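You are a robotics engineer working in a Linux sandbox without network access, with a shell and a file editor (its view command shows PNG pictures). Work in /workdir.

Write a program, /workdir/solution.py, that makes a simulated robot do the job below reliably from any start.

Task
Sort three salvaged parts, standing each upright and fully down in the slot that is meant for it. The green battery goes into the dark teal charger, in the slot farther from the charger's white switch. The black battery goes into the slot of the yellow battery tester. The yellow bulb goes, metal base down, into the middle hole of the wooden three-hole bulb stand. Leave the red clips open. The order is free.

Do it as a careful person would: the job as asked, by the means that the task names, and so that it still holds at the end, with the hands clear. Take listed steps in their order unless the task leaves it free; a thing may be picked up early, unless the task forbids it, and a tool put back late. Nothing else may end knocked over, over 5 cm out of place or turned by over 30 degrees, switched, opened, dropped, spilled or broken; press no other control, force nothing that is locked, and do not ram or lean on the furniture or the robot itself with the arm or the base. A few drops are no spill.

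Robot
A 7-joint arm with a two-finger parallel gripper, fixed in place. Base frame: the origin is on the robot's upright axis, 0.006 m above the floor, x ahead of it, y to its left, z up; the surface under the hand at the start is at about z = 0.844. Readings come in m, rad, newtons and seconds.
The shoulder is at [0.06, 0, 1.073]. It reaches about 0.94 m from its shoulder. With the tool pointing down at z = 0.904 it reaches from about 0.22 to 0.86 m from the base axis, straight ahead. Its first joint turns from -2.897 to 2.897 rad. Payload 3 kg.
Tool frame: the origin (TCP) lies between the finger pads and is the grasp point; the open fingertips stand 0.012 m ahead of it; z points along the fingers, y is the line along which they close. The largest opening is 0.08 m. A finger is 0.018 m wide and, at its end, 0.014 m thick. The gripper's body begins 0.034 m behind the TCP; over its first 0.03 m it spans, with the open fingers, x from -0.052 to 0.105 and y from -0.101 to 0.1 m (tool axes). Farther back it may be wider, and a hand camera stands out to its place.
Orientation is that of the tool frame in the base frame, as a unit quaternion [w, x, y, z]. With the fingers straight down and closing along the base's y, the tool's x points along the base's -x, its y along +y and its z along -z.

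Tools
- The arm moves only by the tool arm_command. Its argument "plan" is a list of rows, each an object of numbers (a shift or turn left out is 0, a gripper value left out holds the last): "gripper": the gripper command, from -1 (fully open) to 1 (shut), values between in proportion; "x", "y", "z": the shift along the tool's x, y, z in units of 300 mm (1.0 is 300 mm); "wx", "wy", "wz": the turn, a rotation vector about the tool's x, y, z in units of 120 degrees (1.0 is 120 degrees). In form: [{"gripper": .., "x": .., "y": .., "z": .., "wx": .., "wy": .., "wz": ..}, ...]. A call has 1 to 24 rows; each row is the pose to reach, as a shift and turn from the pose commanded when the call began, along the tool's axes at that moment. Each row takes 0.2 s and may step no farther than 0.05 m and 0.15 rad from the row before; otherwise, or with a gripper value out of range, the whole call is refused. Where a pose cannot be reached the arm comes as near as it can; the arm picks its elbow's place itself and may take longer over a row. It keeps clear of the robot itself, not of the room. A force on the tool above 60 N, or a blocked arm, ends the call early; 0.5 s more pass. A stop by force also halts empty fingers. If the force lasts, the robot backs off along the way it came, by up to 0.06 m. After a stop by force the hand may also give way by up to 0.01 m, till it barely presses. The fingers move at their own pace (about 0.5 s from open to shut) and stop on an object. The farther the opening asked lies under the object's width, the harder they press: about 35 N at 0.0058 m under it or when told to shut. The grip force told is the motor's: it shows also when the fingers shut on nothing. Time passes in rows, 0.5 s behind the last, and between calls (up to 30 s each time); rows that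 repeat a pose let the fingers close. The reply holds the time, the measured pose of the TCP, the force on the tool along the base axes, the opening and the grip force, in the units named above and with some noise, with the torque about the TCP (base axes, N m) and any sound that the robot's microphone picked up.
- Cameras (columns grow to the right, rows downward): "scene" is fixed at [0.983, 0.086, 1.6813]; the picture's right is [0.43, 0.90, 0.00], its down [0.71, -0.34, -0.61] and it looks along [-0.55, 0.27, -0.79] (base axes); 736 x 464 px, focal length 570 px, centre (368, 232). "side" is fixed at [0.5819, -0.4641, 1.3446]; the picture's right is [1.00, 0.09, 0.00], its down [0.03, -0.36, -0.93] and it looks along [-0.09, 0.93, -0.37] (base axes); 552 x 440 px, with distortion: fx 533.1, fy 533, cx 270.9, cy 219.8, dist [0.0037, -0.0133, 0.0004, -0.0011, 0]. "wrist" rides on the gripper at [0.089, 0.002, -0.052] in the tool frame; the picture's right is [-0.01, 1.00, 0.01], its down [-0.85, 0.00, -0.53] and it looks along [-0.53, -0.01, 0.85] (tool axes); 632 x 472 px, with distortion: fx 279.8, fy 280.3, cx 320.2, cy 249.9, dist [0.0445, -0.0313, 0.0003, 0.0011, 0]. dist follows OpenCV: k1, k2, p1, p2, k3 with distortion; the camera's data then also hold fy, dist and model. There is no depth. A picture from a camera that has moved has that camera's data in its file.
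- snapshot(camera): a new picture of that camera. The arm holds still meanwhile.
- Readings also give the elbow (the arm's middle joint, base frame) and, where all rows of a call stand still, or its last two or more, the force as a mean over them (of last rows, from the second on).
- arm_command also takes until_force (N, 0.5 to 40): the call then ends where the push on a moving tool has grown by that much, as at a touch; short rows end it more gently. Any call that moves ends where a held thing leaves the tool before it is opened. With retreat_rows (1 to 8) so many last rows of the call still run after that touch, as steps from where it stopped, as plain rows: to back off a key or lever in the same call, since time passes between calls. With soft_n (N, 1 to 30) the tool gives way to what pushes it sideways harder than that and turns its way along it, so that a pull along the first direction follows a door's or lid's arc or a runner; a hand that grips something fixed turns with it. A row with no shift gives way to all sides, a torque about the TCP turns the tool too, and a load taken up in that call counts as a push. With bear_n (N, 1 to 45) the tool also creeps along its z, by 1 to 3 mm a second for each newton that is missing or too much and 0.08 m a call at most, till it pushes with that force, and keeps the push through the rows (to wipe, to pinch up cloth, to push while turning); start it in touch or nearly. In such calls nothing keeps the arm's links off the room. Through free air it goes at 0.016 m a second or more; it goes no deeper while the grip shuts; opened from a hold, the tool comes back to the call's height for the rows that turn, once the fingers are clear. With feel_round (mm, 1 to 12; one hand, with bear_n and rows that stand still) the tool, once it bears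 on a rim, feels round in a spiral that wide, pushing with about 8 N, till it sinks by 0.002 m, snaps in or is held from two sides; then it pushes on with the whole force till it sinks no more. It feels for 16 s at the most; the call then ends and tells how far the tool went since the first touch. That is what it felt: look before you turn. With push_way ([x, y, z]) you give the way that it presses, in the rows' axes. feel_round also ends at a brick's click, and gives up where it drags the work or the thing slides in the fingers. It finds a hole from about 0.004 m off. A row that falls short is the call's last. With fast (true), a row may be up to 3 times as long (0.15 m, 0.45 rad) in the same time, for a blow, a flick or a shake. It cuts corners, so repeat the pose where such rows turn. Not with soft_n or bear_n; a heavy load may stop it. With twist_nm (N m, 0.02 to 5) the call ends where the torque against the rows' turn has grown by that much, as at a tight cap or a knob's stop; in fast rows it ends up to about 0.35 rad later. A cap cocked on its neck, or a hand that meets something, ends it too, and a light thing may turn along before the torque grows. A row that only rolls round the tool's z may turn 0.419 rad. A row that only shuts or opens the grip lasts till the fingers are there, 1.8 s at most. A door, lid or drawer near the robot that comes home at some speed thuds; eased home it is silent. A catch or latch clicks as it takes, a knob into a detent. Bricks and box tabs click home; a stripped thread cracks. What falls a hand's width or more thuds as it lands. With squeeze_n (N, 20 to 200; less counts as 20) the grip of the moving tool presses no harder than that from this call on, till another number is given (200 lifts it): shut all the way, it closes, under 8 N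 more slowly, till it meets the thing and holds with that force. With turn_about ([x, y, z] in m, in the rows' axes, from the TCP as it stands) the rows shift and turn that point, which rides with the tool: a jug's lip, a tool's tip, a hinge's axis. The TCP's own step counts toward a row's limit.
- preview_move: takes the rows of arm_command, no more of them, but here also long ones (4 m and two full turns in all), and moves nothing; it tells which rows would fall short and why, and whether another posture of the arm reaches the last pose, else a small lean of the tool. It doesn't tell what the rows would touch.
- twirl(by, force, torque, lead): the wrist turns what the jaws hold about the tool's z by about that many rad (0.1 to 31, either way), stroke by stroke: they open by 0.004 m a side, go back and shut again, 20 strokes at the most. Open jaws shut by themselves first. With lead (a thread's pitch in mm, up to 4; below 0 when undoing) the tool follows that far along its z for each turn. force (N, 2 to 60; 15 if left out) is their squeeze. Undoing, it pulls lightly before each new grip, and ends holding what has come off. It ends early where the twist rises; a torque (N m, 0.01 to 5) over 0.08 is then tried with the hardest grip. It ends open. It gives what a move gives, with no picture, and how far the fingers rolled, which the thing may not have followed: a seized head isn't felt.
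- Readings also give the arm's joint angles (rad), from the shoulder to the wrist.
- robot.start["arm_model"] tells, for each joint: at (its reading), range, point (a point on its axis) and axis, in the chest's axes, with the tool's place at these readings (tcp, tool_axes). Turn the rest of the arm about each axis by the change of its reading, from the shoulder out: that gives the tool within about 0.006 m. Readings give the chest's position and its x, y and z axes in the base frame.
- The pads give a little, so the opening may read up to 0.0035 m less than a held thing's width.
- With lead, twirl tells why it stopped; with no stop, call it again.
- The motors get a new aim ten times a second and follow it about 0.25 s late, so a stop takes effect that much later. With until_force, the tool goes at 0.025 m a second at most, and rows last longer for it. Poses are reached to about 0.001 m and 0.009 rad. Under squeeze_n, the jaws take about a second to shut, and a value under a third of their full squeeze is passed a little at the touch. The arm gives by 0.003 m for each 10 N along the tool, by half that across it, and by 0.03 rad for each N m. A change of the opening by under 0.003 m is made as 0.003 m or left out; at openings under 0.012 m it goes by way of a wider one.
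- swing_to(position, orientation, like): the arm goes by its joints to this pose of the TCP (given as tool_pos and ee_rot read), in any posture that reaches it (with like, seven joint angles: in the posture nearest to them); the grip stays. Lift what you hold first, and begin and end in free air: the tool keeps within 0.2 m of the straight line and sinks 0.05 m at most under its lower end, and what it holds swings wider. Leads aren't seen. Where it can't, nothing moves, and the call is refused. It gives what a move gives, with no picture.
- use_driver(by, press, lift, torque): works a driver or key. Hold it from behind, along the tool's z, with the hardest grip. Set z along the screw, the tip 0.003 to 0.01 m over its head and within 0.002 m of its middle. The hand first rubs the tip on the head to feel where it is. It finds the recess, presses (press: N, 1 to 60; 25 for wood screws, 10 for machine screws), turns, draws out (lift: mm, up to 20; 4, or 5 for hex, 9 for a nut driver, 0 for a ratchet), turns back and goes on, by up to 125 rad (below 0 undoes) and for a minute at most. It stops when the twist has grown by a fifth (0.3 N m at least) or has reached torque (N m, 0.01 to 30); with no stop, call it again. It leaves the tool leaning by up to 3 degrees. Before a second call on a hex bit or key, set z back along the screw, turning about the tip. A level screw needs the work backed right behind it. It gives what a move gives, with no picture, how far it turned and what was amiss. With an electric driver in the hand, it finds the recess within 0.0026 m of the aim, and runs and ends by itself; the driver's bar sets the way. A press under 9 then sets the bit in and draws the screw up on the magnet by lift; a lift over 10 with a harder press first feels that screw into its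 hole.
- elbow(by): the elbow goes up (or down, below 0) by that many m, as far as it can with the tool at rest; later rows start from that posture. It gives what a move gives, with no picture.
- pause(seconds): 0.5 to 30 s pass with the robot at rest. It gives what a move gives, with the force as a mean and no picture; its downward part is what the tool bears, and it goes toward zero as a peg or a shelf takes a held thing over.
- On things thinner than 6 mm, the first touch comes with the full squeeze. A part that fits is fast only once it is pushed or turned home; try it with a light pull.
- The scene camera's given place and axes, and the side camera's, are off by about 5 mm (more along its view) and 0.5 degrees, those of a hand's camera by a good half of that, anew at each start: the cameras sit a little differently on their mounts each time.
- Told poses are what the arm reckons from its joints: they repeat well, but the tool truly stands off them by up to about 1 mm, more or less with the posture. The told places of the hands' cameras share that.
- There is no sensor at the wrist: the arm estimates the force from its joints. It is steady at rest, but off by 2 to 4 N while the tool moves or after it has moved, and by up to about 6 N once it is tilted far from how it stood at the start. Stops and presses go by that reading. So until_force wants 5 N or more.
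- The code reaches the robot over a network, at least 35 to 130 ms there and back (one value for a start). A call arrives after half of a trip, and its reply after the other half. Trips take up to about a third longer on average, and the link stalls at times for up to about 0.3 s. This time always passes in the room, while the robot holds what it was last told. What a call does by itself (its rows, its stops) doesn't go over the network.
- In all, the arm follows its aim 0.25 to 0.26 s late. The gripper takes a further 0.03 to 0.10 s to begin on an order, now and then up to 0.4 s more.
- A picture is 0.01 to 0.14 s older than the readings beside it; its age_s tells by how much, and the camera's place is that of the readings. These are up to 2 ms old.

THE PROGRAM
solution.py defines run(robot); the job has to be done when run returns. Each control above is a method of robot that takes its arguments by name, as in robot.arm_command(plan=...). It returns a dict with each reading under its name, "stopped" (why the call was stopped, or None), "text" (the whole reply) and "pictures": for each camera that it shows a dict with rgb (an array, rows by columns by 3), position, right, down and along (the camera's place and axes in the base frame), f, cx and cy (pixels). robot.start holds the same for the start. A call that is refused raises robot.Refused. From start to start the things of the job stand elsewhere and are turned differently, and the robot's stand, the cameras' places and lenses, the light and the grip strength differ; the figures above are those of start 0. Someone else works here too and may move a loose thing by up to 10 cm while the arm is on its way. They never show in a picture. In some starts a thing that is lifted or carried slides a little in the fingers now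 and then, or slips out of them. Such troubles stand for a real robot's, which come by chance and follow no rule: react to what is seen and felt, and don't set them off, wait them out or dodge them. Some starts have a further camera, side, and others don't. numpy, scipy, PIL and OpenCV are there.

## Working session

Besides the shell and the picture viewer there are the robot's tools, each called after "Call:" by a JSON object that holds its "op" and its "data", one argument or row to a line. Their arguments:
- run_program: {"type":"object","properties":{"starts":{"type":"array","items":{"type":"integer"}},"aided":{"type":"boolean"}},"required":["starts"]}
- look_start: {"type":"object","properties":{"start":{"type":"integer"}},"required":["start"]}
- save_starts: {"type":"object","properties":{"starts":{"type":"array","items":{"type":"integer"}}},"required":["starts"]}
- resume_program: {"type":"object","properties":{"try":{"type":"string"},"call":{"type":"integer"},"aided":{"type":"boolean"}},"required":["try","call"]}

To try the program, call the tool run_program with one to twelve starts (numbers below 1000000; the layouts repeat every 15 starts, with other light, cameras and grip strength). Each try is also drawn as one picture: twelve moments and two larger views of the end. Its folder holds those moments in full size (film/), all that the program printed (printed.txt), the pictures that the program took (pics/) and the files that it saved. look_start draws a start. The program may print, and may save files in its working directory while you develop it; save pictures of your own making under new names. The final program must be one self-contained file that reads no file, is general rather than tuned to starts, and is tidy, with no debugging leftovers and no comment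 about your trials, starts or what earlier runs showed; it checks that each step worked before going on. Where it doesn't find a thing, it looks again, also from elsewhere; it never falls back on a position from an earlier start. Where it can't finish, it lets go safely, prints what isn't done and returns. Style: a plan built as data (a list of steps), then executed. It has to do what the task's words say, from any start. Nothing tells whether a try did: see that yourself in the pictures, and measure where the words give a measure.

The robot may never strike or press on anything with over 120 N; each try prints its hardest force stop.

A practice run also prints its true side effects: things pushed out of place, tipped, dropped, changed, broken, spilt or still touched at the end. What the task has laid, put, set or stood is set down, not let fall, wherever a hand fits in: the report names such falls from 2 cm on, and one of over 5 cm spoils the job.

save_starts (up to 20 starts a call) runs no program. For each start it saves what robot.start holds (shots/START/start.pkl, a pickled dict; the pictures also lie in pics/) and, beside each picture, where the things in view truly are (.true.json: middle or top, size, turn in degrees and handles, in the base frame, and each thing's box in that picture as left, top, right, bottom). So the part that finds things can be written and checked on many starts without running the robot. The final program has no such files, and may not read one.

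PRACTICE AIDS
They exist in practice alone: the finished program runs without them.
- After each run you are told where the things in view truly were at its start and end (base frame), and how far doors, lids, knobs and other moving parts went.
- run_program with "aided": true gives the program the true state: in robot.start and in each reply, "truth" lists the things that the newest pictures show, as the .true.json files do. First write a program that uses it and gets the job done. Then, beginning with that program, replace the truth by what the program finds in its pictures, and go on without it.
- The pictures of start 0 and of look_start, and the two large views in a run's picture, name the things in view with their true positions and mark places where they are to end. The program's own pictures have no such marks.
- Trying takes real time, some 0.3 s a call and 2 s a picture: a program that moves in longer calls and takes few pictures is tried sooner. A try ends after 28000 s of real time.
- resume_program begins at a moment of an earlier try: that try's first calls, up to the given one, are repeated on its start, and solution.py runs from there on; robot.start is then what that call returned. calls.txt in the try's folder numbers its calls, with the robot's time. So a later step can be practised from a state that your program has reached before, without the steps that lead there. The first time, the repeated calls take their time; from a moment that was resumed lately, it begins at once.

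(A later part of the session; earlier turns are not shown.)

```bash
cd /workdir/dev; cat parts/a_head.py parts/j_plan.py parts/b_arm.py
```

```text
"""Stands two batteries and a bulb upright in the holders meant for them."""
import itertools
from collections import Counter, namedtuple
from contextlib import suppress
from functools import partial
from operator import attrgetter

import cv2
import numpy as np
from scipy import ndimage
from scipy.optimize import least_squares
from scipy.spatial.transform import Rotation

UP = np.array([0.0, 0.0, 1.0])
Pose = namedtuple("Pose", "p R")
NO_SPHERES = np.zeros((0, 4))


class Trouble(Exception):
    """A step did not work out."""


class NoWay(Trouble):
    """The arm cannot get there."""


class PartLost(Trouble):
    """The part is no longer where it should be, so its handling has to begin anew."""


# ---------------------------------------------------------------- geometry

def unit(v):
    return v / np.linalg.norm(v, axis=-1, keepdims=True)


def ramp(value, nought, one):
    return np.clip((value - nought) / (one - nought), 0, 1)


def turn(vector):
    """The rotation matrix of a rotation vector."""
    return cv2.Rodrigues(np.asarray(vector, float))[0]


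def turn_vector(matrix):
    return Rotation.from_matrix(matrix).as_rotvec()


def heading(angle):
    return np.array([np.cos(angle), np.sin(angle), 0.0])


def bearing(v):
    return np.arctan2(v[1], v[0])


def wrapped(angle):
    return (angle + np.pi) % (2 * np.pi) - np.pi


def apart(a, b):
    return np.linalg.norm(a - b, axis=-1)


def least_turn(a, b):
    """The least turn that takes one direction to another."""
    return Rotation.align_vectors([b], [a])[0].as_matrix()


def upright(pose):
    return pose.R[2, 2] > 0.9


def shifted(pose, by):
    return Pose(pose.p + by, pose.R)


def compose(outer, inner):
    return Pose(outer.p + outer.R @ inner.p, outer.R @ inner.R)


def invert(pose):
    return Pose(-pose.R.T @ pose.p, pose.R.T)


def hand_axes(yaw, pitch=0.0, roll=0.0):
    """Fingers down with the camera toward yaw; pitch raises the camera, roll a finger."""
    x = heading(yaw)
    return np.column_stack([x, np.cross(-UP, x), -UP]) @ turn([0, pitch, 0]) @ turn([roll, 0, 0])


def fingertip_depth(axes):
    """How far the fingers' lowest corner lies under the grasp point."""
    return np.abs(axes[2]) @ [0.009, 0, 0.012]


def beads(a, b, radius, gap):
    """Spheres (x, y, z, radius) strung from a to b."""
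    count = int(np.ceil(np.linalg.norm(np.subtract(b, a)) / gap)) + 1
    return np.column_stack([np.linspace(a, b, count), np.full(count, radius)])


def slab(corner, side_a, side_b, radius, gap):
    """Spheres that cover a rectangle."""
    return np.vstack([beads(s[:3], s[:3] + side_b, radius, gap)
                      for s in beads(corner, np.add(corner, side_a), radius, gap)])


def placed(spheres, pose):
    return np.column_stack([spheres[:, :3] @ pose.R.T + pose.p, spheres[:, 3]])


# ---------------------------------------------------------------- the plan

Step = namedtuple("Step", "goal action arguments fallback")
SORTING = [("yellow bulb", "bulb stand"), ("black battery", "tester"), ("green battery", "charger")]
# Each action, and the action from which to go on when it fails.
PREPARING = [(Worker.survey, Worker.survey),
             (Worker.calibrate, Worker.survey),
             (Worker.find_wall, Worker.survey)]
HANDLING = [(Worker.clear_hand, Worker.clear_hand),
            (Worker.find_holder, Worker.clear_hand),
            (Worker.find_part, Worker.clear_hand),
            (Worker.stand_up, Worker.clear_hand),
            (Worker.choose_grip, Worker.clear_hand),
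            (Worker.grasp, Worker.clear_hand),
            (Worker.lift, Worker.clear_hand),
            (Worker.carry, Worker.carry),
            (Worker.insert, Worker.carry),
            (Worker.release, Worker.inspect),
            (Worker.inspect, Worker.inspect)]
ATTEMPTS = 10


def build_plan():
    plan = [Step("surveying the bench", action, (), fallback) for action, fallback in PREPARING]
    for part, holder in SORTING:
        plan += [Step(f"standing the {part} in the {holder}", action, (part, holder), fallback)
                 for action, fallback in HANDLING]
    return plan + [Step("taking the hand away", Worker.withdraw, (), Worker.withdraw)]


def run(robot):
    worker, plan = Worker(robot), build_plan()
    index, failures = 0, Counter()
    while index < len(plan):
        step = plan[index]
        try:
            note("STEP", step.action.__name__, step.arguments)
            step.action(worker, *step.arguments)
            index += 1
        except Trouble as trouble:
            note("TROUBLE", trouble, SNAP=())
            failures[step.goal] += 1
            own = {other.action: k for k, other in enumerate(plan) if other.goal == step.goal}
            if failures[step.goal] < ATTEMPTS:
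                print(f"Trying again: {step.goal}, as {trouble}.")
                index = own[Worker.clear_hand if isinstance(trouble, PartLost) else step.fallback]
            else:
                print(f"Not done: {step.goal}, as {trouble}.")
                worker.give_up()
                index = max(own.values()) + 1
# ---------------------------------------------------------------- the arm

class Kinematics:
    """Forward and inverse kinematics from the robot's own arm model."""

    LEAST_ELBOW_BEND = 0.68
    LIMIT_MARGIN = 0.08

    def __init__(self, start):
        model = start["arm_model"]
        chest = Pose(np.array(start["chest position"]), np.array(start["chest axes"]).T)
        self.zero = np.array(model["at"])
        self.points = np.array(model["point"]) @ chest.R.T + chest.p
        self.axes = unit(np.array(model["axis"]) @ chest.R.T)
        self.tool = Pose(chest.R @ model["tcp"] + chest.p, chest.R @ np.array(model["tool_axes"]).T)
        self.shoulder = self.points[0]
        self.low, self.high = (np.array(model["range"]) + [self.LIMIT_MARGIN, -self.LIMIT_MARGIN]).T
        self.low[3] = self.LEAST_ELBOW_BEND
        self.easy_low = np.maximum(self.low + 0.2, [-np.inf, -np.inf, -0.5, -np.inf, -1.0, 0.3, -np.inf])
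        self.easy_high = np.minimum(self.high - 0.2, [np.inf, np.inf, 0.5, np.inf, 1.0, np.inf, np.inf])

    def strain(self, joints):
        """How awkward a posture is: near a limit, twisted, or with the wrist almost straight."""
        return np.inf if joints is None else np.abs(joints - np.clip(joints, self.easy_low, self.easy_high)).sum()

    def forward(self, joints):
        """The tool's pose, and a point on and the direction of each joint's axis."""
        R, p = np.eye(3), np.zeros(3)
        points, axes = [], []
        for point, axis, angle in zip(self.points, self.axes, joints - self.zero):
            points.append(R @ point + p)
            axes.append(R @ axis)
            R = R @ turn(axis * angle)
            p = points[-1] - R @ point
        return Pose(R @ self.tool.p + p, R @ self.tool.R), np.array(points), np.array(axes)

    def posture(self, pose):
        """The easiest joint angles, with the elbow up, that reach the pose, or None."""
        wrist = pose.p - 0.25 * pose.R[:, 2] - self.shoulder
        middle = (self.low[6] + self.high[6]) / 2
        found = []
        for swivel in (0.0, 0.6, -0.6):
            seed = np.array([bearing(wrist) - swivel, 0.3, swivel, 1.9, 0.0, 0.9, 0.0])
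            x = self.forward(seed)[0].R.T @ pose.R[:, 0]
            seed[6] = middle + wrapped(bearing(x) - middle)
            joints = self.inverse(pose, seed)
            if joints is not None:
                found.append(joints)
                if self.strain(joints) < 0.1:
                    break
        return min(found, key=self.strain, default=None)

    def inverse(self, pose, seed):
        """Joint angles near the seed that reach the pose, or None."""
        joints = np.clip(seed, self.low, self.high)
        for _ in range(25):
            at, points, axes = self.forward(joints)
            miss = np.r_[pose.p - at.p, 0.3 * turn_vector(pose.R @ at.R.T)]
            if np.linalg.norm(miss) < 2e-4:
                return joints
            jacobian = np.vstack([np.cross(axes, at.p - points).T, 0.3 * axes.T])
            ease = np.array([1, 1, 0.03, 1, 1, 1, 1.0])
            for _ in range(2):
                step = ease * (jacobian.T @ np.linalg.solve(jacobian * ease @ jacobian.T + 1e-4 * np.eye(6), miss))
                ease[(joints <= self.low) & (step < 0) | (joints >= self.high) & (step > 0)] = 0
            joints = np.clip(joints + step * min(1, 0.4 / np.abs(step).max()), self.low, self.high)
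        return None


def hand_boxes(opening):
    """The hand as boxes (least and greatest corner) in the tool frame."""
    half = opening / 2
    boxes = [((-0.021, -0.103, -0.06), (0.021, 0.103, -0.035)),
             ((-0.031, -0.103, -0.112), (0.031, 0.103, -0.06)),
             ((-0.052, -0.02, -0.085), (0.0, 0.02, -0.04)),
             ((0.0, -0.015, -0.105), (0.085, 0.015, -0.065)),
             ((0.074, -0.02, -0.085), (0.116, 0.02, -0.04))]
    for side in (1, -1):
        for outer, back, front in ((0.014, -0.012, 0.012), (0.026, -0.04, -0.012)):
            near, far = sorted((side * half, side * (half + outer)))
            boxes.append(((-0.009, near, back), (0.009, far, front)))
    return np.array(boxes)


class Room:
    """What the arm has to keep off: spheres, and the table top."""

    def __init__(self, spheres, table):
        self.spheres, self.table = spheres, table

    def hand_gap(self, pose, opening):
        """How near the hand, and the space between its fingers, comes to anything."""
        boxes = np.vstack([hand_boxes(opening), [[(-0.009, -opening / 2, -0.035), (0.009, opening / 2, 0.012)]]])
        middle, half = boxes.mean(axis=1), (boxes[:, 1] - boxes[:, 0]) / 2
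        above = pose.p[2] + (middle @ pose.R[2] - half @ np.abs(pose.R[2])).min() - self.table
        near = self.spheres[apart(self.spheres[:, :3], pose.p) < 0.25]
        local = (near[:, :3] - pose.p) @ pose.R
        outside = np.maximum(np.abs(local[:, None] - middle) - half, 0)
        return (np.linalg.norm(outside, axis=2).min(axis=1) - near[:, 3]).min(initial=above)

    def spheres_gap(self, spheres):
        between = apart(spheres[:, None, :3], self.spheres[:, :3])
        above = (spheres[:, 2] - spheres[:, 3]).min(initial=np.inf) - self.table
        return (between - spheres[:, 3:] - self.spheres[:, 3]).min(initial=above)

    def links_gap(self, kinematics, joints):
        tool, points, axes = kinematics.forward(joints)
        wrist, back = points[5], -tool.R[:, 2]
        return self.spheres_gap(np.vstack([
            beads(tool.p + 0.15 * back, tool.p + 0.26 * back, 0.052, 0.03),
            beads(wrist - 0.05 * axes[5], wrist + 0.05 * axes[5], 0.06, 0.05),
            beads(wrist, points[3], 0.065, 0.08),
            placed(np.array([[0.04, -0.04, -0.135, 0.035], [0.0, -0.06, -0.135, 0.035]]), tool)]))


class Arm:
    """Moves the robot and keeps its latest readings."""

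    OPEN = 0.08

    def __init__(self, robot):
        self.robot = robot
        self.kinematics = Kinematics(robot.start)
        self.reply = robot.start
        self.aim = self.pose

    @property
    def pose(self):
        w, x, y, z = self.reply["ee_rot"]
        return Pose(np.array(self.reply["tool_pos"]), Rotation.from_quat([x, y, z, w]).as_matrix())

    @property
    def joints(self):
        return np.array(self.reply["joint angles"])

    @property
    def opening(self):
        return self.reply["gripper_width"]

    @property
    def force(self):
        return np.array(self.reply["wrist_force"])

    def call(self, control, aim, **arguments):
        """Runs one control; tells why it was stopped, if it was."""
        try:
            self.reply = getattr(self.robot, control)(**arguments)
        except self.robot.Refused as refusal:
            raise NoWay(f"the robot refused a move ({refusal})") from refusal
        self.aim = self.pose if self.reply["stopped"] else aim
        return self.reply["stopped"]

    def line(self, goal, step=0.03, **options):
        """Goes straight to the goal, by the given length per row."""
        shift = self.aim.R.T @ (goal.p - self.aim.p)
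        twist = turn_vector(self.aim.R.T @ goal.R)
        count = int(np.clip(np.ceil(max(np.linalg.norm(shift) / step, np.linalg.norm(twist) / 0.12)), 1, 24))
        whole = np.r_[shift / 0.3, twist / np.radians(120)]
        rows = [dict(zip(("x", "y", "z", "wx", "wy", "wz"), (whole * k / count).tolist()))
                for k in range(1, count + 1)]
        return self.call("arm_command", goal, plan=rows, **options)

    def feel(self, goal, force):
        """Shifts slowly to the goal; tells whether that much force stopped it on the way."""
        start = self.aim
        stopped = self.line(goal, step=0.004, until_force=force)
        if stopped:
            way = unit(goal.p - start.p)
            self.aim = Pose(start.p + way * (way @ (self.pose.p - start.p)), goal.R)
        return bool(stopped)

    def press_down(self, height, force):
        """Presses down, a little harder each time, till one step after the tool is that low, or till it pushes that hard."""
        start = self.aim
        for _ in range(16):
            low_enough = self.pose.p[2] < height
            stopped = self.line(shifted(self.aim, -0.0035 * UP))
            note("press", (self.pose.p - start.p) * 1e3, self.force)
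            if low_enough or stopped or self.force[2] > force:
                break
        self.line(shifted(start, (self.pose.p[2] - start.p[2]) * UP), step=0.015)

    def swing(self, goal, joints):
        x, y, z, w = Rotation.from_matrix(goal.R).as_quat().tolist()
        return self.call("swing_to", goal, position=goal.p.tolist(), orientation=[w, x, y, z], like=joints.tolist())

    def fingers(self, opening, **options):
        command = float(np.clip(1 - 2 * opening / self.OPEN, -1, 1))
        return self.call("arm_command", self.aim, plan=[{"gripper": command}] * 2, **options)
```

```bash
cd /workdir/dev; cat parts/e_shapes.py parts/f_find.py parts/g_bench.py parts/h_mover.py
```

```text
# ---------------------------------------------------------------- what the things are like
# A holder's origin is the floor of the slot that is to be filled, with y toward its back.
# A part's origin lies on its axis, in the battery's cap or the bulb's globe, with z toward its top.

COLLAR_HEIGHT = 0.0218
BATTERY_RADIUS, BATTERY_FOOT, BATTERY_CAP, BATTERY_TOP, BATTERY_NUB = 0.00685, -0.042, -0.0048, 0.0062, 0.0085
GLOBE_RADIUS, BULB_FOOT = 0.0298, -0.076
BULB_PROFILE = np.array([(-70.3, 12.6), (-49.3, 13.2), (-30.7, 16.3), (-13.4, 27.1),
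                         (1.9, 29.9), (20.2, 24.9), (28.4, 14.1), (30.0, 0.0)]) / 1000
HOLE_SPACING = 0.066
# Along the charger: the slot to be filled lies at 0, then comes the other slot, then the white switch.
OTHER_SLOT = 0.04
REDDER = unit(np.array([1.0, 0.0, -1.0]))


def finger_edges(side, eye, view):
    """The dark pad of one finger, in the tool frame."""
    front, rear, tip, heel = 0.0089, -0.00835, 0.0094, -0.0057
    edges = np.vstack([
        straight_edge((front, 0.0093, heel), (front, 0.0093, tip), (0, 1, 0), LIGHTER, 10),
        straight_edge((front, 0.002, tip), (front, 0.0093, tip), (0, 0, 1), LIGHTER, 8),
        straight_edge((rear, 0.0083, heel), (front, 0.0083, heel), (0, 1, 0), LIGHTER, 10),
        straight_edge((rear, 0.001, heel), (rear, 0.0083, heel), (-1, 0, 0), LIGHTER, 8),
        straight_edge((front, 0.0142, heel), (front, 0.0142, tip), (0, 1, 0), ANY, 8)])
    edges[:, 1] += view.opening / 2
    edges[:, [1, 4, 7]] *= side
    return edges


def collar_sides(radius, eye, change):
    slanted = np.hypot(*eye[:2]) > 0.35 * eye[2]
    return outline_edges(np.linspace(0.004, 0.018, 5 if slanted else 0), radius, 0, eye, change)


def collar_edges(x, inner, outer, eye, change):
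    edges = np.vstack([ring_edges(COLLAR_HEIGHT * UP, inner, LIGHTER), ring_edges(COLLAR_HEIGHT * UP, outer, change),
                       collar_sides(outer, eye - [x, 0, 0], change)])
    edges[:, 0] += x
    return edges


def charger_edges(eye, view):
    display = rectangle_edges(-0.0147, 0.0606, -0.0581, -0.0339, 0.0004, DARKER, gap=0.003)
    return np.vstack([display] + [collar_edges(x, 0.0093, 0.0116, eye, ANY) for x in (0, OTHER_SLOT)])


def tester_edges(eye, view):
    radius = 0.0115
    top, foot = ring_edges(COLLAR_HEIGHT * UP, radius, REDDER), ring_edges(0 * UP, radius, REDDER)
    near = facing(foot, eye)
    display = rectangle_edges(-0.0311, 0.0311, -0.053, -0.0269, 0.0004, REDDER)
    return np.vstack([display, top[~near], foot[near], collar_sides(radius, eye, REDDER)])


def stand_edges(eye, view):
    board = [straight_edge((-0.09, y, -0.001), (0.09, y, -0.001), (0, np.sign(y), 0), ANY, 24) for y in (0.0373, -0.0373)]
    return np.vstack(board + [collar_edges(0, 0.0154, 0.0179, eye, DARKER)])


def tray_edges(eye, view):
    return rectangle_edges(-0.1, 0.1, -0.065, 0.065, 0, REDDER, gap=0.008)


def battery_edges(eye, view):
    foot, cap, top = (ring_edges(height * UP, BATTERY_RADIUS, ANY) for height in (BATTERY_FOOT, BATTERY_CAP, BATTERY_TOP))
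    near = facing(foot, eye)
    sides = outline_edges(np.linspace(BATTERY_FOOT + 0.003, BATTERY_TOP - 0.002, 16), BATTERY_RADIUS, 0, eye)
    return np.vstack([sides, top[near | (eye[2] > BATTERY_TOP)], cap[near], foot[near | (eye[2] < BATTERY_FOOT)]])


def bulb_edges(eye, view):
    seam = ring_edges(BULB_PROFILE[1, 0] * UP, BULB_PROFILE[1, 1], -REDDER, 40)
    seam = seam[facing(seam, eye) & ~behind_spheres(eye, seam[:, :3], BULB_BODY[-2:])]
    seam[:, 6:9] = -UP
    return np.vstack([lathe_edges(BULB_PROFILE, eye), seam])


def clear_of_collar(part, eye, view):
    """The edges of a part that show while it stands in a collar."""
    edges = THINGS[part].edges(eye, view)
    return edges[edges[:, 2] > PARTS[part].foot + 0.028]


def clip_body(x):
    return np.vstack([slab([x - 0.004, 0.0185, 0], [0.008, 0, 0], [0, 0, 0.053], 0.0045, 0.006),
                      slab([x - 0.004, 0.0185, 0.053], [0.008, 0, 0], [0, 0.006, 0.031], 0.0045, 0.006)])


BATTERY_BODY = beads((BATTERY_FOOT + 0.006) * UP, 0.002 * UP, 0.008, 0.007)
BULB_BODY = np.vstack([beads((BULB_FOOT + 0.012) * UP, -0.03 * UP, 0.016, 0.01), [0, 0, -0.012, 0.028], [0, 0, 0, 0.0305]])
CHARGER_BODY = np.vstack([clip_body(0), clip_body(OTHER_SLOT),
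                          slab([-0.025, -0.065, -0.012], [0.14, 0, 0], [0, 0.09, 0], 0.01, 0.016)])
TESTER_BODY = np.vstack([clip_body(0), slab([-0.037, -0.09, -0.012], [0.074, 0, 0], [0, 0.11, 0], 0.01, 0.016)])
STAND_BODY = np.vstack([BULB_BODY + [x, 0, -BULB_FOOT, 0] for x in (HOLE_SPACING, -HOLE_SPACING)]
                       + [slab([-0.095, -0.033, -0.008], [0.19, 0, 0], [0, 0.066, 0], 0.005, 0.016)])
RED_BOX_BODY = np.vstack([slab([-0.04, -0.033, z], [0.08, 0, 0], [0, 0.066, 0], 0.012, 0.015) for z in (0.002, -0.03)])
TRAY_RIM = np.array([(*edge[:3], 0.003) for edge in rectangle_edges(-0.098, 0.098, -0.063, 0.063, -0.003, ANY)])
# The charger stands with its back to the wall, under the front of a hanging cabinet.
WALL_BODY = np.vstack([slab([-0.3, 0.17, 0], [1.1, 0, 0], [0, 0, 0.28], 0.03, 0.045),
                       slab([-0.1, 0.05, 0.305], [0.8, 0, 0], [0, 0, 0.36], 0.028, 0.03),
                       slab([-0.1, 0.09, 0.305], [0.8, 0, 0], [0, 0.04, 0], 0.028, 0.04)])


# ---------------------------------------------------------------- finding things roughly

WOOD = (190, 145, 85)
# What a box-like thing looks like from above: patches (left, right, front, back in mm; colour),
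# the first of which holds the rest.
CHARGER_TOP = [(-28, 118, -68, 28, (48, 66, 73)), (-15, 61, -58, -34, (140, 150, 130)),
               (86, 104, -22, 6, (195, 193, 185)), (-8, 8, -8, 8, (32, 40, 44)), (32, 48, -8, 8, (32, 40, 44))]
TESTER_TOP = [(-41, 41, -94, 22, (190, 140, 35)), (-31, 31, -53, -27, (150, 158, 132)),
              (-25, 25, -46, -34, (115, 122, 104)), (-15, 15, -85, -67, (72, 68, 62)), (-12, 12, -12, 14, (48, 42, 36))]
RED_BOX_TOP = [(-62, 62, -54, 54, (160, 130, 90)), (-46, 46, -38, 38, (140, 28, 22))]
TRAY_TOP = [(-118, 118, -83, 83, (170, 132, 84)), (-100, 100, -65, 65, (108, 108, 104))]
# Heights over the table.
CHARGER_HEIGHT, TESTER_HEIGHT, STAND_HEIGHT = 0.034, 0.028, 0.012
RED_BOX_HEIGHT, LAMP_HEIGHT, TRAY_HEIGHT = 0.06, 0.04, 0.02
Spot = namedtuple("Spot", "score pose")


def tones(rgb):
    """Lightness, redness and yellowness as logarithms, so that light and colour cast only add."""
    red, green, blue = np.moveaxis(np.log(np.maximum(rgb, 0) + np.float32(14)), -1, 0)
    return np.stack([(red + green) / 2, red - green, (red + green) / 2 - blue], axis=-1).astype(np.float32)


def greyness(tone):
    return ramp(np.hypot(tone[..., 1] - 0.03, tone[..., 2] - 0.08), 0.35, 0.2)


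def tones_at(view, points):
    """The tones at a table of points, and whether the view shows each."""
    pixels = view.project(points)
    seen = view.shows(pixels, 1)
    if view.tool:
        seen[seen] = ~behind_hand(view.camera.p, points[seen], view.tool, view.opening)
    return tones(view.colours(pixels)), seen


def level_grid(centre, reach, cell, height):
    steps = np.arange(-round(reach / cell), round(reach / cell) + 1) * cell
    x, y = np.meshgrid(centre[0] + steps, centre[1] + steps)
    return np.stack([x, y, np.full(x.shape, height)], axis=-1)


def wood_tone(view, table):
    """The usual tone of the table top in this view."""
    plan, seen = tones_at(view, level_grid(view.camera.p, 1.2, 0.02, table))
    plan = plan[seen & (plan[..., 2] > 0.3) & (plan[..., 1] > 0) & (plan[..., 1] < plan[..., 2])]
    return np.median(plan, axis=0) if len(plan) > 10 else tones(np.array(WOOD))


def best_apart(places, scores, spacing, axes=np.eye(3), count=8):
    """The best few of the places that lie apart from each other."""
    spots = []
    while len(spots) < count and scores.max(initial=0) > 0.1:
        best = np.argmax(scores)
        spots.append(Spot(scores[best], Pose(places[best], axes)))
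        scores = scores * (apart(places, places[best]) >= spacing)
    return spots


def best_spots(places, score, *how):
    scores = [score(places[k:k + 4000, None]) for k in range(0, len(places), 4000)]
    return best_apart(places, np.concatenate([np.zeros(0)] + scores), *how)


def spot_top(patches, height, view, table, centre, reach):
    """Where the top of a box-like thing matches the view best."""
    cell = 0.004 if reach > 0.3 else 0.002
    left, right, front, back = patches[0][:4]
    paint = np.zeros((back - front, right - left, 3), np.float32)
    for x0, x1, y0, y1, colour in patches:
        paint[y0 - front:y1 - front, x0 - left:x1 - left] = colour
    size = round((right - left) / 1000 / cell), round((back - front) / 1000 / cell)
    pattern = tones(cv2.resize(cv2.GaussianBlur(paint, (0, 0), 2), size, interpolation=cv2.INTER_AREA))
    pattern -= pattern.mean(axis=(0, 1))
    own_spread = 3 * np.mean(pattern ** 2)

    grid = level_grid(centre, reach + 0.12, cell, table + height)
    plan, seen = tones_at(view, grid)
    if seen.sum() < size[0] * size[1]:
        return []
    plan[~seen] = np.median(plan[seen], axis=0)
    plan = cv2.GaussianBlur(np.dstack([plan, seen.astype(np.float32)]), (0, 0), 0.002 / cell)
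    hull = cv2.convexHull(np.argwhere(seen)[:, ::-1].astype(np.float32))[:, 0]

    def window_mean(image):
        return cv2.blur(image, size, anchor=(0, 0))[:image.shape[0] - size[1] + 1, :image.shape[1] - size[0] + 1]

    def squared(image):
        return np.einsum("ijk,ijk->ij", image, image)

    def match(yaw):
        axes = turn(UP * yaw)
        flat = axes[:2, :2]
        corner = flat @ (hull @ flat).min(axis=0)
        extent = np.maximum(np.ptp(hull @ flat, axis=0).astype(int), size)
        turned = cv2.warpAffine(plan, np.column_stack([flat, corner]), extent.tolist(),
                                flags=cv2.INTER_LINEAR | cv2.WARP_INVERSE_MAP)
        image, means = np.ascontiguousarray(turned[..., :3]), window_mean(turned)
        spread = np.maximum(window_mean(squared(image)) - squared(means[..., :3]), 0.4 * own_spread)
        score = cv2.matchTemplate(image, pattern, cv2.TM_CCORR) / (size[0] * size[1])
        score = score / np.sqrt(own_spread * spread) * (means[..., 3] > 0.8)
        row, column = np.unravel_index(np.argmax(score), score.shape)
        origin = grid[0, 0, :2] + cell * (corner + flat @ [column - 0.5, row - 0.5]) - flat @ [left, front] / 1000
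        return Spot(score[row, column], Pose(np.r_[origin, table + height], axes))

    best = Spot(0, Pose(centre, np.eye(3)))
    for turns in (np.arange(-180, 180, 8), np.arange(-4, 5)):
        best = max(map(match, bearing(best.pose.R[:, 0]) + np.radians(turns)), key=lambda spot: spot.score)
    return [Spot(ramp(best.score, 0.35, 0.85), best.pose)]


def spot_globes(yellow, height, view, table, centre, reach):
    """Round outlines of a bulb's size that are yellow, or else white or grey, inside."""
    wood = wood_tone(view, table)
    angles = np.arange(20)[:, None] * np.pi / 10

    def likeness(tone):
        if yellow:
            return ramp(tone[..., 2] - wood[2], 0.0, 0.2) * ramp(tone[..., 1] - 0.35 * tone[..., 2], 0.2, 0.05)
        return greyness(tone) * ramp(tone[..., 0] - wood[0], -0.8, -0.5)

    def score(middle):
        ahead = unit(middle - view.camera.p)
        across = unit(np.cross(ahead, view.camera.R[:, 1]))
        around = GLOBE_RADIUS * (np.cos(angles) * across + np.sin(angles) * np.cross(ahead, across))
        inner, seen = tones_at(view, middle + 0.8 * around)
        core, outer = (tones(view.colours(view.project(middle + k * around))) for k in (0.35, 1.2))
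        contrast = ramp(np.linalg.norm((inner - outer) * [0.5, 1, 1], axis=2), 0.05, 0.3)
        even = ramp(np.linalg.norm((inner - np.median(inner, axis=1)[:, None]) * [0.4, 1, 0.6], axis=2), 0.35, 0.15)
        return np.mean(contrast * even * likeness(inner) * seen, axis=1) * ramp(likeness(core).mean(axis=1), 0.2, 0.7)

    grid = level_grid(centre, reach, 0.004, table + height)
    tone, seen = tones_at(view, grid)
    return best_spots(grid[seen & (likeness(tone) > 0.2)], score, 0.04)


def slack_of(pose):
    """How far a part may be shifted and turned from a rough pose."""
    return [0.008, 0.008, 0.003, 0, 0, 0] if upright(pose) else [0.003, 0.003, 0.005, 0.06, 0.06, 0]


def with_outline(part, spots, view):
    """Moves spots onto the part's outline in the view, and weighs them by how much of it is there."""
    for spot in spots:
        fit = Fit(THINGS[part].edges, spot.pose, slack_of(spot.pose), [view])
        adjust([fit], (6, 2, 0))
        yield Spot(np.sqrt(spot.score) * ramp(fit.support(), 0.3, 0.8), fit.pose)


def spot_bulb(view, *where, lying=False):
    """The yellow bulb, in the lamp's socket or in the stand, or else lying on the table."""
    if lying:
        axes = [unit(heading(angle) + 0.24 * UP) for angle in np.radians(np.arange(0, 360, 12))]
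        spots = [Spot(spot.score, Pose(spot.pose.p, least_turn(UP, axis)))
                 for spot in spot_globes(True, GLOBE_RADIUS, view, *where)[:3] for axis in axes]
    else:
        spots = [spot for floor in (LAMP_HEIGHT, STAND_HEIGHT) for spot in spot_globes(True, floor - BULB_FOOT, view, *where)]
    return list(with_outline("yellow bulb", spots, view))


def spot_stand(*where):
    """The stand's middle hole lies halfway between the two pale bulbs in it."""
    spots = []
    for a, b in itertools.combinations(spot_globes(False, STAND_HEIGHT - BULB_FOOT, *where), 2):
        spacing = ramp(abs(apart(a.pose.p, b.pose.p) - 2 * HOLE_SPACING), 0.03, 0.012)
        pose = Pose((a.pose.p + b.pose.p) / 2 + BULB_FOOT * UP, turn(UP * bearing(a.pose.p - b.pose.p)))
        spots.append(Spot(a.score * b.score * spacing, pose))
    return spots


def spot_battery(green, view, table, centre, reach, lying=False):
    """Green, or else black, rods of a battery's size with a silver end."""
    wood = wood_tone(view, table)

    def depth_of_colour(tone):
        return -2.5 * tone[..., 1] if green else wood[0] - tone[..., 0]

    def likeness(tone):
        if green:
            return ramp(tone[..., 1], -0.03, -0.15) * ramp(tone[..., 2], -0.12, 0.0)
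        mirrors_wood = 0.7 * greyness(tone - 0.7 * wood)
        return ramp(tone[..., 1], -0.17, -0.08) * np.maximum(greyness(tone), mirrors_wood) * ramp(depth_of_colour(tone), 0.1, 0.5)

    def score(axis, origin):
        side = unit(np.cross(axis, view.camera.p - origin))
        front = origin + 0.006 * np.cross(side, axis)
        rows = front + np.linspace(BATTERY_FOOT + 0.004, BATTERY_CAP - 0.004, 6)[:, None] * axis
        across = np.array([tones(view.colours(view.project(rows + k * side)))
                           for k in (-0.0105, -0.005, -0.0025, 0.0, 0.0025, 0.005, 0.0105)])
        depth = depth_of_colour(across)
        sleeve = np.minimum(depth[1:3].max(axis=0), depth[4:6].max(axis=0)) / 2 + depth[1:6].max(axis=0) / 2
        narrow = ramp(sleeve - np.maximum(depth[0], depth[6]), 0.05, 0.6).mean(axis=1)
< truncated lines 296-347 >
...nd y;
# stand_offs: shifts from the slot at which the camera sees both; grips: the hand's pitch, its roll and its yaw
# against the holder's back, in degrees; fetching and turning: grips by which it is moved and stood up when it lies.
Part = namedtuple("Part", "foot top width opening squeeze sunk waist in_hand play slips stand_offs grips fetching turning")
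BATTERY = Part(BATTERY_FOOT, BATTERY_NUB, width=0.014, opening=0.036, squeeze=200, sunk=0.018, waist=-0.005, in_hand=(0.002, 0, 0),
               play=(0.001, 0.0003, 0.004, 0.003, 0.04, 0),
               slips=list(itertools.product((0, 0.012, 0.016, 0.008, 0.02, 0.004, 0.024, 0.028, -0.004), [0], (0, -0.06, 0.06))),
               stand_offs=[(-0.055, 0, 0.05), (-0.03, 0.045, 0.05), (-0.03, -0.045, 0.05), (0, 0.06, 0.06), (0, -0.06, 0.06)],
               grips=[(pitch, 0, 0) for pitch in range(10, 47, 3)],
               fetching=[LowGrip(along, 0, yaw, skew, pitch, 0.023 + 0.026 * abs(skew))
                         for along, yaw, skew, pitch in itertools.product(
                             (-0.017, -0.002, -0.033), (0, np.pi), (0, -0.3, 0.3, -0.6, 0.6), (0, 0.25, 0.5))]
               + [LowGrip(-0.017, aside, yaw, 0, pitch, 0.059)
                  for aside, yaw, pitch in itertools.product((0, -0.005, 0.005), (-np.pi / 2, np.pi / 2), (0, 0.25, 0.5))],
               turning=[LowGrip(-0.001, 0, 0, 0, pitch, 0.024) for pitch in (-0.31, -0.26)])
BULB = Part(BULB_FOOT, GLOBE_RADIUS, width=0.06, opening=0.08, squeeze=25, sunk=0.013, waist=0.0, in_hand=(0, 0, 0.003),
            play=(0.003, 0.003, 0.004, 0.06, 0.07, 0),
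            slips=list(itertools.product((0, 0.005), (0, -0.1, 0.1, -0.2, 0.2, -0.3, 0.3), (0, -0.12, 0.12))),
            stand_offs=[(0, 0, 0.12)],
            grips=[(0, side * roll, -side * 90) for side in (1, -1) for roll in range(10, 38, 3)],
            fetching=[LowGrip(0, 0, yaw, 0, pitch, 0.076)
                      for yaw, pitch in itertools.product((0, -0.6, 0.6, np.pi, -2.5, 2.5), (0, 0.3, 0.6))],
            turning=[LowGrip(0, 0, 0, 0, -0.4, 0.076)])
PARTS = {"green battery": BATTERY, "black battery": BATTERY, "yellow bulb": BULB}


# ---------------------------------------------------------------- what is known of the bench

class Bench:
    """The places of the things, as the pictures have shown them."""

    ENOUGH_SUPPORT, ROUGH_SUPPORT = 0.5, 0.12
    NEAR, FARTHEST = 0.13, 0.98

    def __init__(self):
        self.table = 0.85
        self.poses = {}
        self.may_lie = set()
        self.wall = NO_SPHERES
        self.mount, self.calibrated = Mount(), False

    def bodies(self, without=None):
        return np.vstack([NO_SPHERES] + [placed(THINGS[name].body, pose)
                                         for name, pose in self.poses.items() if name != without])

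    def room(self, without=None, raised=0.0, more=NO_SPHERES):
        return Room(np.vstack([self.bodies(without), self.wall, more]), self.table + raised)

    def screens(self, name):
        """The tall things that may hide the named one."""
        spheres = self.bodies(name if name in PARTS else None)
        return spheres[spheres[:, 2] > self.table + 0.03]

    def possible(self, name, pose):
        """Tells whether a thing can be there: in reach, off the wall and, if a part, off the charger and the tester."""
        holders = [placed(THINGS[holder].body, self.poses[holder])
                   for holder in ("charger", "tester") if name in PARTS and holder in self.poses]
        return (np.hypot(*pose.p[:2]) < self.FARTHEST and apart(self.wall[:, :3], pose.p).min(initial=1) > 0.06
                and all(apart(body[:, :2], pose.p[:2]).min() > 0.014 for body in holders))

    def candidates(self, name, views, centre, reach):
        """Rough places of a thing, those first on which the views agree best."""
        spots = [THINGS[name].spot(view, self.table, centre, reach) for view in views]
        if name in self.may_lie:
            spots = [found + THINGS[name].spot(view, self.table, centre, reach, lying=True) for found, view in zip(spots, views)]
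        ranked = []
        for spot in itertools.chain(*spots):
            if spot.score > 0.05 and self.possible(name, spot.pose):
                votes = [max((other.score * np.exp(-(apart(other.pose.p, spot.pose.p) / 0.022) ** 2)
                              for other in others if other.pose.R[:, 2] @ spot.pose.R[:, 2] > 0.9), default=0)
                         for others in spots]
                ranked.append(Spot(sum(votes) - 0.8 * max(votes) + 0.1 * spot.score, spot.pose))
        best = []
        for spot in sorted(ranked, key=lambda spot: -spot.score):
            if spot.score > 0.1 and all(apart(spot.pose.p, other.pose.p) > 0.1 * reach for other in best):
                best.append(spot)
        note("candidates", name, len(views), [(round(float(s.score), 2), s.pose.p) for s in best[:3]])
        return [spot.pose for spot in best[:3]]

    def measure(self, name, views, guess, reaches=(14, 5, 2, 0, 0)):
        """Fits a thing to the views; None where it is not there."""
        edges, slack = THINGS[name].edges, slack_of(guess) if name in PARTS else [0.006, 0.006, 0.006, 0, 0, 0.1]
        if name in PARTS and upright(guess) and guess.p[2] + PARTS[name].foot > self.table + 0.009:
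            edges = partial(clear_of_collar, name)
        fit = Fit(edges, guess, slack, views, self.screens(name), weight=0.6)
        adjust([fit], reaches)
        note("measure", name, len(views), fit.pose.p, "moved", ((fit.pose.p - guess.p) * 1e3).round(1), "support %.2f" % fit.support(), "" if upright(guess) else fit.pose.R[:, 2], FIT=(name, fit))
        return fit if fit.support() > (self.ENOUGH_SUPPORT if self.calibrated else self.ROUGH_SUPPORT) else None

    def locate(self, name, views, guess):
        """Notes the place, near the guess, at which a thing fits the views best."""
        fits = [self.measure(name, views, place) for place in [guess] + self.candidates(name, views, guess.p, self.NEAR)]
        best = max((fit for fit in fits if fit and (name not in PARTS or has_colour(name, fit))), key=Fit.support, default=None)
        if best:
            self.poses[name] = best.pose
        return best

    def bare_places(self, views, near):
        """A few places on the table with nothing but wood round them, the roomiest and nearest first."""
        grid = level_grid(near, 0.3, 0.01, self.table)
        wood, shown = np.zeros((2, *grid.shape[:2]))
        for view in views:
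            tone, seen = tones_at(view, grid)
            shown += seen
            wood += seen & (np.linalg.norm((tone - wood_tone(view, self.table)) * [0.4, 1.5, 1], axis=2) < 0.25)
        room = 0.01 * ndimage.distance_transform_edt(np.pad((wood > 0.7 * shown) & (shown > 1), 1))[1:-1, 1:-1]
        good = (room > 0.045) & (apart(grid, near) < 0.18)
        return [spot.pose.p for spot in best_apart(grid[good], 10 * room[good] - apart(grid[good], near), 0.03)]


# ---------------------------------------------------------------- getting about and looking

class Mover:
    """Takes the hand about the bench, clear of everything, and points its camera."""

    OVER_CLUTTER = 0.05
    LONGEST_SWING = np.array([0.6, 0.6, 0.6, 0.8, 0.6, 0.8, 1.0])

    def __init__(self, robot, bench):
        self.robot, self.bench, self.arm = robot, bench, Arm(robot)
        self.kinematics = self.arm.kinematics
        self.load, self.trail = NO_SPHERES, []
        self.camera = compose(invert(self.arm.pose), View(robot.start["pictures"]["wrist"]).camera)

    def outward(self, point):
        return bearing(point - self.kinematics.shoulder)

    def snap(self):
        picture = self.robot.snapshot(camera="wrist")["pictures"]["wrist"]
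        return self.bench.mount.add(View(picture, self.arm.pose, self.arm.opening, placed(self.load, self.arm.pose)))

    def snap_scene(self):
        return View(self.robot.snapshot(camera="scene")["pictures"]["scene"])

    def gap(self, room, joints):
        pose = self.kinematics.forward(joints)[0]
        return min(room.hand_gap(pose, self.arm.opening), room.links_gap(self.kinematics, joints),
                   room.spheres_gap(placed(self.load, pose)))

    def raised(self, joints):
        """A posture near this one with the hand high over the table and away from the wall."""
        pose = self.kinematics.forward(joints)[0]
        too_far = max(np.hypot(*(pose.p - self.kinematics.shoulder)[:2]) - 0.7, 0)
        too_low = max(self.bench.table + 0.22 - pose.p[2], 0)
        higher = self.kinematics.inverse(shifted(pose, too_low * UP - too_far * heading(self.outward(pose.p))), joints)
        return joints if higher is None else higher

    def ways_out(self, joints):
        """Postures that lead, one after the other, from this one up into the free air near the robot."""
        higher = self.raised(joints)
        folded = np.array([self.outward(self.kinematics.forward(joints)[0].p), -0.1, 0.0, 2.05, 0.0, 1.15, joints[6]])
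        return [higher, self.raised((higher + folded) / 2), folded]

    def route(self, goal, refused):
        """A short chain of postures to the goal that keeps clear and has no refused leg; it may begin by going back."""
        room = self.bench.room(raised=self.OVER_CLUTTER)
        ends, way_back = [(self.kinematics.forward(goal)[0].p, self.gap(room, goal))], []

        def clear(joints):
            at = self.kinematics.forward(joints)[0].p
            wanted = min([0.035] + [gap - 0.005 + 0.1 * apart(at, end) for end, gap in ends])
            return self.gap(room, joints) >= wanted

        def passable(a, b):
            between = np.linspace(a, b, 2 + int(np.abs(b - a).max() / 0.04))
            return not any(np.allclose([a, b], leg, atol=0.1) for leg in refused) and all(map(clear, between))

        for start in [self.arm.joints] + self.trail[:-6:-1]:
            way_back.append(start)
            ends.append((self.kinematics.forward(start)[0].p, self.gap(room, start)))
            vias = self.ways_out(start) + self.ways_out(goal)[::-1]
            chains = [[*way_back, *chosen, goal] for count in range(len(vias) + 1) for chosen in itertools.combinations(vias, count)]
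            chains.sort(key=lambda chain: np.linalg.norm(np.diff(chain, axis=0), axis=1).sum() + 0.2 * len(chain))
            for chain in chains:
                if all(map(passable, chain, chain[1:])):
                    return chain
        raise NoWay("there is no free way for the arm")

    def travel(self, goal, joints=None):
        """Swings the arm to the goal, by another route wherever the robot refuses a leg."""
        joints = self.kinematics.posture(goal) if joints is None else joints
        if joints is None:
            raise NoWay("a place is out of the arm's reach")
        refused = []
        while len(refused) < 6:
            chain = self.route(joints, refused)
            try:
                for leg in zip(chain, chain[1:]):
                    self.swing(*leg, goal if leg[1] is joints else self.kinematics.forward(leg[1])[0])
                note("travel", len(chain) - 1, self.arm.joints.round(2), "off", np.abs(self.arm.joints - joints).max().round(2))
                return
            except NoWay:
                refused.append(leg)
        raise NoWay("the robot refuses every way")

    def swing(self, start, end, goal):
        """Goes along one leg in short swings, since on long ones the robot may choose a way of its own."""
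        count = int(np.abs((end - start) / self.LONGEST_SWING).max())
        for joints in np.linspace(start, end, count + 2)[1:-1]:
            self.check(self.arm.swing(self.kinematics.forward(joints)[0], joints))
        self.check(self.arm.swing(goal, end))
        self.trail.append(start)

    def line(self, goal, **options):
        self.check(self.arm.line(goal, **options))

    def check(self, stopped):
        if len(self.load) and self.arm.opening < self.load[:, 3].max():
            raise PartLost("it slipped out of the fingers")
        if stopped:
            raise Trouble(f"a move ended early ({stopped})")
        if apart(self.arm.pose.p, self.arm.aim.p) > 0.005:
            raise Trouble("the arm did not get to where it was sent")

    def viewpoints(self, name, target, side, slant, yaw):
        """Poses of the hand from which its camera sees the target, with how far each is from the one asked."""
        out, screens = self.outward(target), self.bench.screens(name) + [0, 0, 0, 0.008]
        lowest = -0.15 if self.load[:, 3].max(initial=0) > 0.02 else 0.08
        leans = np.array(list(itertools.product(np.arange(-6, 6) * np.pi / 6, np.arange(-1, 5) * 0.2, (-0.3, 0, 0.3))))
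        all_axes = [hand_axes(out + yaw + turned, pitch, roll) for turned, pitch, roll in leans]
        for farther, steeper, aside in itertools.product((0, 0.25, 0.6), (0, 0.35), (0, -0.35, 0.5, 1.0, 1.5)):
            ahead, angle = heading(out + side + np.copysign(1, side) * aside), slant * (1 - steeper)
            sight = np.sin(angle) * ahead - np.cos(angle) * UP
            eye = target - THINGS[name].distance * (1 + farther) * sight
            if behind_spheres(eye, (target - 0.03 * sight)[None], screens)[0]:
                continue
            for lean, axes in zip(leans, all_axes):
                x, y, z = sight @ axes @ self.camera.R
                if abs(x) < 0.55 * z and -0.42 * z < y < lowest * z:
                    cost = 2 * farther + 2 * steeper + 0.4 * abs(aside) + 0.6 * np.abs(lean).sum() + np.hypot(x, y + 0.2)
                    yield cost, Pose(eye - axes @ self.camera.p, axes)

    def look(self, name, pose, side, slant, yaw=-0.6):
        """Takes a picture of a thing; side and yaw are the sight's and the hand's angles against the way out."""
        room = self.bench.room(raised=self.OVER_CLUTTER)
        options = self.viewpoints(name, pose.p + pose.R @ THINGS[name].middle, side, slant, yaw)
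        least, best = np.inf, None
        for cost, hand in sorted(options, key=lambda option: option[0]):
            if cost > least - 0.2:
                break
            joints = self.kinematics.posture(hand) if room.hand_gap(hand, self.arm.opening) > 0.025 else None
            if joints is not None and cost + 4 * self.kinematics.strain(joints) < least and self.gap(room, joints) > 0.025:
                least, best = cost + 4 * self.kinematics.strain(joints), (hand, joints)
        if not best:
            raise NoWay(f"there is no place from which to see the {name}")
        note("look", name, side, round(least, 2))
        self.travel(*best)
        return self.snap()

    def overview(self, angle, pitch):
        """Takes a wide picture of the bench, looking outward from high over its near side."""
        place = self.kinematics.shoulder * [1, 1, 0] + 0.42 * heading(angle) + (self.bench.table + 0.3) * UP
        self.travel(Pose(place, hand_axes(angle + np.pi, pitch)))
        return self.snap()
```

```bash
cd /workdir/dev; cat parts/z_log.py; cat tl.py mv.py rd.py; cat ../runs/026_start116/calls.txt | sed -n 40,70p | cut -c1-200; python3 rd.py 026_start116 52-62
```

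```text
import pickle, time, traceback
np.set_printoptions(precision=3, suppress=True, linewidth=200, legacy="1.25")
_run = run
_NAMES = {"tray": "battery tray", "charger": "left charger slot", "tester": "battery tester slot", "bulb stand": "middle bulb stand hole",
          "green battery": "rechargeable battery", "black battery": "alkaline battery", "yellow bulb": "light bulb"}


class _Spy:
    def __init__(self, robot):
        self._r = robot; self.start = robot.start; self.Refused = robot.Refused; self.log = [("start", {}, robot.start)]; self.truth = []; self.t = time.process_time()
    def __getattr__(self, name):
        def call(**kw):
            cpu = time.process_time() - self.t
            try: r = getattr(self._r, name)(**kw)
            except self.Refused as e:
                note("REFUSED", e, [l for l in self.log if "tool_pos" in l[2]][-1][2]["joint angles"], np.round(kw.get("like", 0), 2)); raise
            if "tool_pos" in r:
                last = [l for l in self.log if "tool_pos" in l[2]][-1][2]; self.t = time.process_time()
                extra = r["time_s"] - last["time_s"] - min(cpu, 30) - 1.05 - 1.25 * np.abs(np.subtract(r["joint angles"], last["joint angles"])).max()
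                r["extra"] = extra
                if "leant" in r["text"] or "sound" in r["text"]: note("HEARD", [l for l in r["text"].split("\n") if "leant" in l or "sound" in l])
            self.log.append((name, kw, r))
            if name == "snapshot": self.truth = r.get("truth", [])
            return r
        return call


def _true(name, near):
    c = [(np.array(t.get("centre") or t["top"]), t) for t in _spy.truth if t["name"] == _NAMES[name]]
    return min(c, key=lambda c: apart(c[0], near)) if c else (None, None)


_lines, _fits = [], []
def note(*a, FIT=None, SNAP=None):
    a = list(a)
    if FIT:
        name, fit = FIT; P = fit.pose_in(fit.views[-1])
        c = P.p + P.R[:, 2] * (-.023 if name == "yellow bulb" else -.0168 if name in PARTS else 0)
        t, raw = _true(name, c)
        if t is not None: a += ["ERR", ((c - t) * 1e3).round(1)]
        for v, pts, nrm, found, trust in fit.sights:
            Q = fit.pose_in(v); u = v.project(pts @ Q.R.T + Q.p)
            k = next(i for i, l in enumerate(_spy.log) for p in l[2].get("pictures", {}).values() if p["rgb"].shape == v.rgb.shape and np.array_equal(p["rgb"][::40], v.rgb[::40]))
            _fits.append((len(_spy.log) - 1, name, k, u, (np.abs((u * nrm).sum(1) - found) < 1.0) & (trust > .1)))
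    if SNAP is not None and "truth" in _spy.start:
        _spy.snapshot(camera="wrist")
        if SNAP:
            (p, raw), (h, _) = (_true(n, [l for l in _spy.log if "tool_pos" in l[2]][-1][2]["tool_pos"]) for n in SNAP)
            if p is not None and h is not None: a += ["TRUE OFFSET", ((p - h) * 1e3).round(), "tilt", raw["tilt"]]
    _lines.append("[%d] " % (len(_spy.log) - 1) + " ".join(str(x) for x in a))


def run(robot):
    global _spy
    _spy = _Spy(robot)
    t = time.process_time()
    try:
        _run(_spy)
    except Exception as e:
        _lines.append(traceback.format_exc()); print("CRASH", repr(e))
    finally:
        for n, kw, r in _spy.log:
            for p in r.get("pictures", {}).values():
                p["rgb"] = cv2.imencode(".png", p["rgb"])[1]
        pickle.dump(_spy.log, open("log.pkl", "wb"))
        pickle.dump(_fits, open("fits.pkl", "wb"))
        open("notes.txt", "w").write("\n".join(_lines) + "\ncpu %.1f\n" % (time.process_time() - t))
import pickle,sys,numpy as np
run,name=sys.argv[1:3]; L=pickle.load(open(f'/workdir/runs/{run}/log.pkl','rb'))
a,b=map(int,sys.argv[3].split('-')); last=None
for i in range(a,min(b+1,len(L))):
    n,kw,r=L[i]
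    if n=='snapshot':
        t=[(x.get('centre') or x.get('top'),x.get('tilt'),x.get('turn')) for x in r.get('truth',[]) if x['name']==name]
        if t and t!=last: print(i,t); last=t
"""mv.py run name : calls at which a thing moved"""
import pickle,sys,numpy as np
L=pickle.load(open(f'/workdir/runs/{sys.argv[1]}/log.pkl','rb')); last=None; out=[]
for i,(n,kw,r) in enumerate(L):
    for t in r.get('truth',[]):
        if t['name']==sys.argv[2]:
            c=np.array(t.get('centre') or t['top'])
            if last is not None and np.abs(c-last).max()>.0015: out.append(f'{i}:{np.round((c-last)*1e3).astype(int).tolist()}'); last=c
            if last is None: last=c
print(sys.argv[1],' '.join(out[:40]))
import pickle,sys,numpy as np
run=sys.argv[1]; L=pickle.load(open(f'/workdir/runs/{run}/log.pkl','rb'))
for rng in sys.argv[2:]:
    a,b=map(int,rng.split('-'))
    for i in range(a,min(b+1,len(L))):
        n,kw,r=L[i]
        if 'tool_pos' in r:
            t=[(x['name'][:5],np.round((np.array(x['centre'])-r['tool_pos'])*1e3,1).tolist()) for x in r.get('truth',[]) if x['name'] in('rechargeable battery','alkaline battery','light bulb') and np.linalg.norm(np.array(x['centre'])-r['tool_pos'])<.12]
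            print(i,n[:5],r['time_s'],r['tool_pos'],r['gripper_width'],r['gripper_force'],r['wrist_force'],r['stopped'] or '',r.get('sound',''),t)
        else: print(i,n)
40 90.9 s swing_to
41 93.0 s swing_to
42 95.0 s swing_to
43 95.1 s snapshot
44 98.5 s arm_command
45 98.6 s snapshot
46 100.3 s arm_command
47 101.9 s arm_command
48 102.0 s snapshot
49 103.5 s arm_command
50 104.9 s swing_to
51 106.4 s swing_to
52 106.5 s snapshot
53 108.4 s arm_command
54 111.3 s arm_command
55 111.4 s snapshot
56 112.2 s arm_command
57 113.0 s arm_command
58 113.2 s snapshot
59 114.4 s arm_command
60 116.0 s arm_command
61 118.1 s swing_to
62 120.0 s swing_to
63 121.9 s swing_to
64 123.8 s swing_to
65 123.9 s snapshot
66 125.8 s swing_to
67 127.3 s swing_to
68 128.8 s swing_to
69 129.9 s swing_to
70 130.0 s snapshot
52 snapshot
53 arm_c 108.4 [0.6067, -0.0866, 0.9698] 0.0598 22.9 [1.9, -1.1, -0.3]   [('light', [1.3, 0.6, -26.8]), ('light', [25.3, -60.4, -62.8]), ('light', [-20.7, 63.6, -62.8])]
54 arm_c 111.3 [0.6065, -0.0874, 0.9348] 0.0589 20.4 [-0.1, 0.1, 0.7] stopped in row 12: the force on the tool changed by as much as was asked; the commanded pose now lies on the row's line, as far along as the tool got  [('light', [4.5, 1.4, -27.8]), ('light', [-15.5, 64.4, -27.8]), ('light', [29.5, -59.6, -27.8])]
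55 snapshot
56 arm_c 112.2 [0.606, -0.0874, 0.9348] 0.0589 20.5 [0.7, 0.1, 5.6]   [('light', [5.0, 1.4, -27.8]), ('light', [-15.0, 64.4, -27.8]), ('light', [30.0, -59.6, -27.8])]
57 arm_c 113.0 [0.6064, -0.0864, 0.9347] 0.0589 20.8 [0.6, -0.1, -0.5]   [('light', [4.6, 1.4, -27.7]), ('light', [-15.4, 63.4, -27.7]), ('light', [29.6, -60.6, -27.7])]
58 snapshot
59 arm_c 114.4 [0.6063, -0.0864, 0.9347] 0.0728 0.2 [0.6, 0.0, -0.6]   [('light', [-4.3, 8.4, -29.7]), ('light', [29.7, -60.6, -27.7]), ('light', [-18.3, 72.4, -28.7])]
60 arm_c 116.0 [0.5799, -0.1013, 0.998] 0.0728 0.1 [1.4, 0.6, -1.2]   [('light', [22.1, 23.3, -93.0]), ('light', [56.1, -45.7, -91.0])]
61 swing 118.1 [0.5637, -0.1002, 1.0103] 0.0728 0.2 [1.9, -0.8, 0.6]   [('light', [38.3, 22.2, -105.3])]
62 swing 120.0 [0.5455, -0.101, 1.0218] 0.0728 0.0 [1.3, -1.7, -2.6]   []
```

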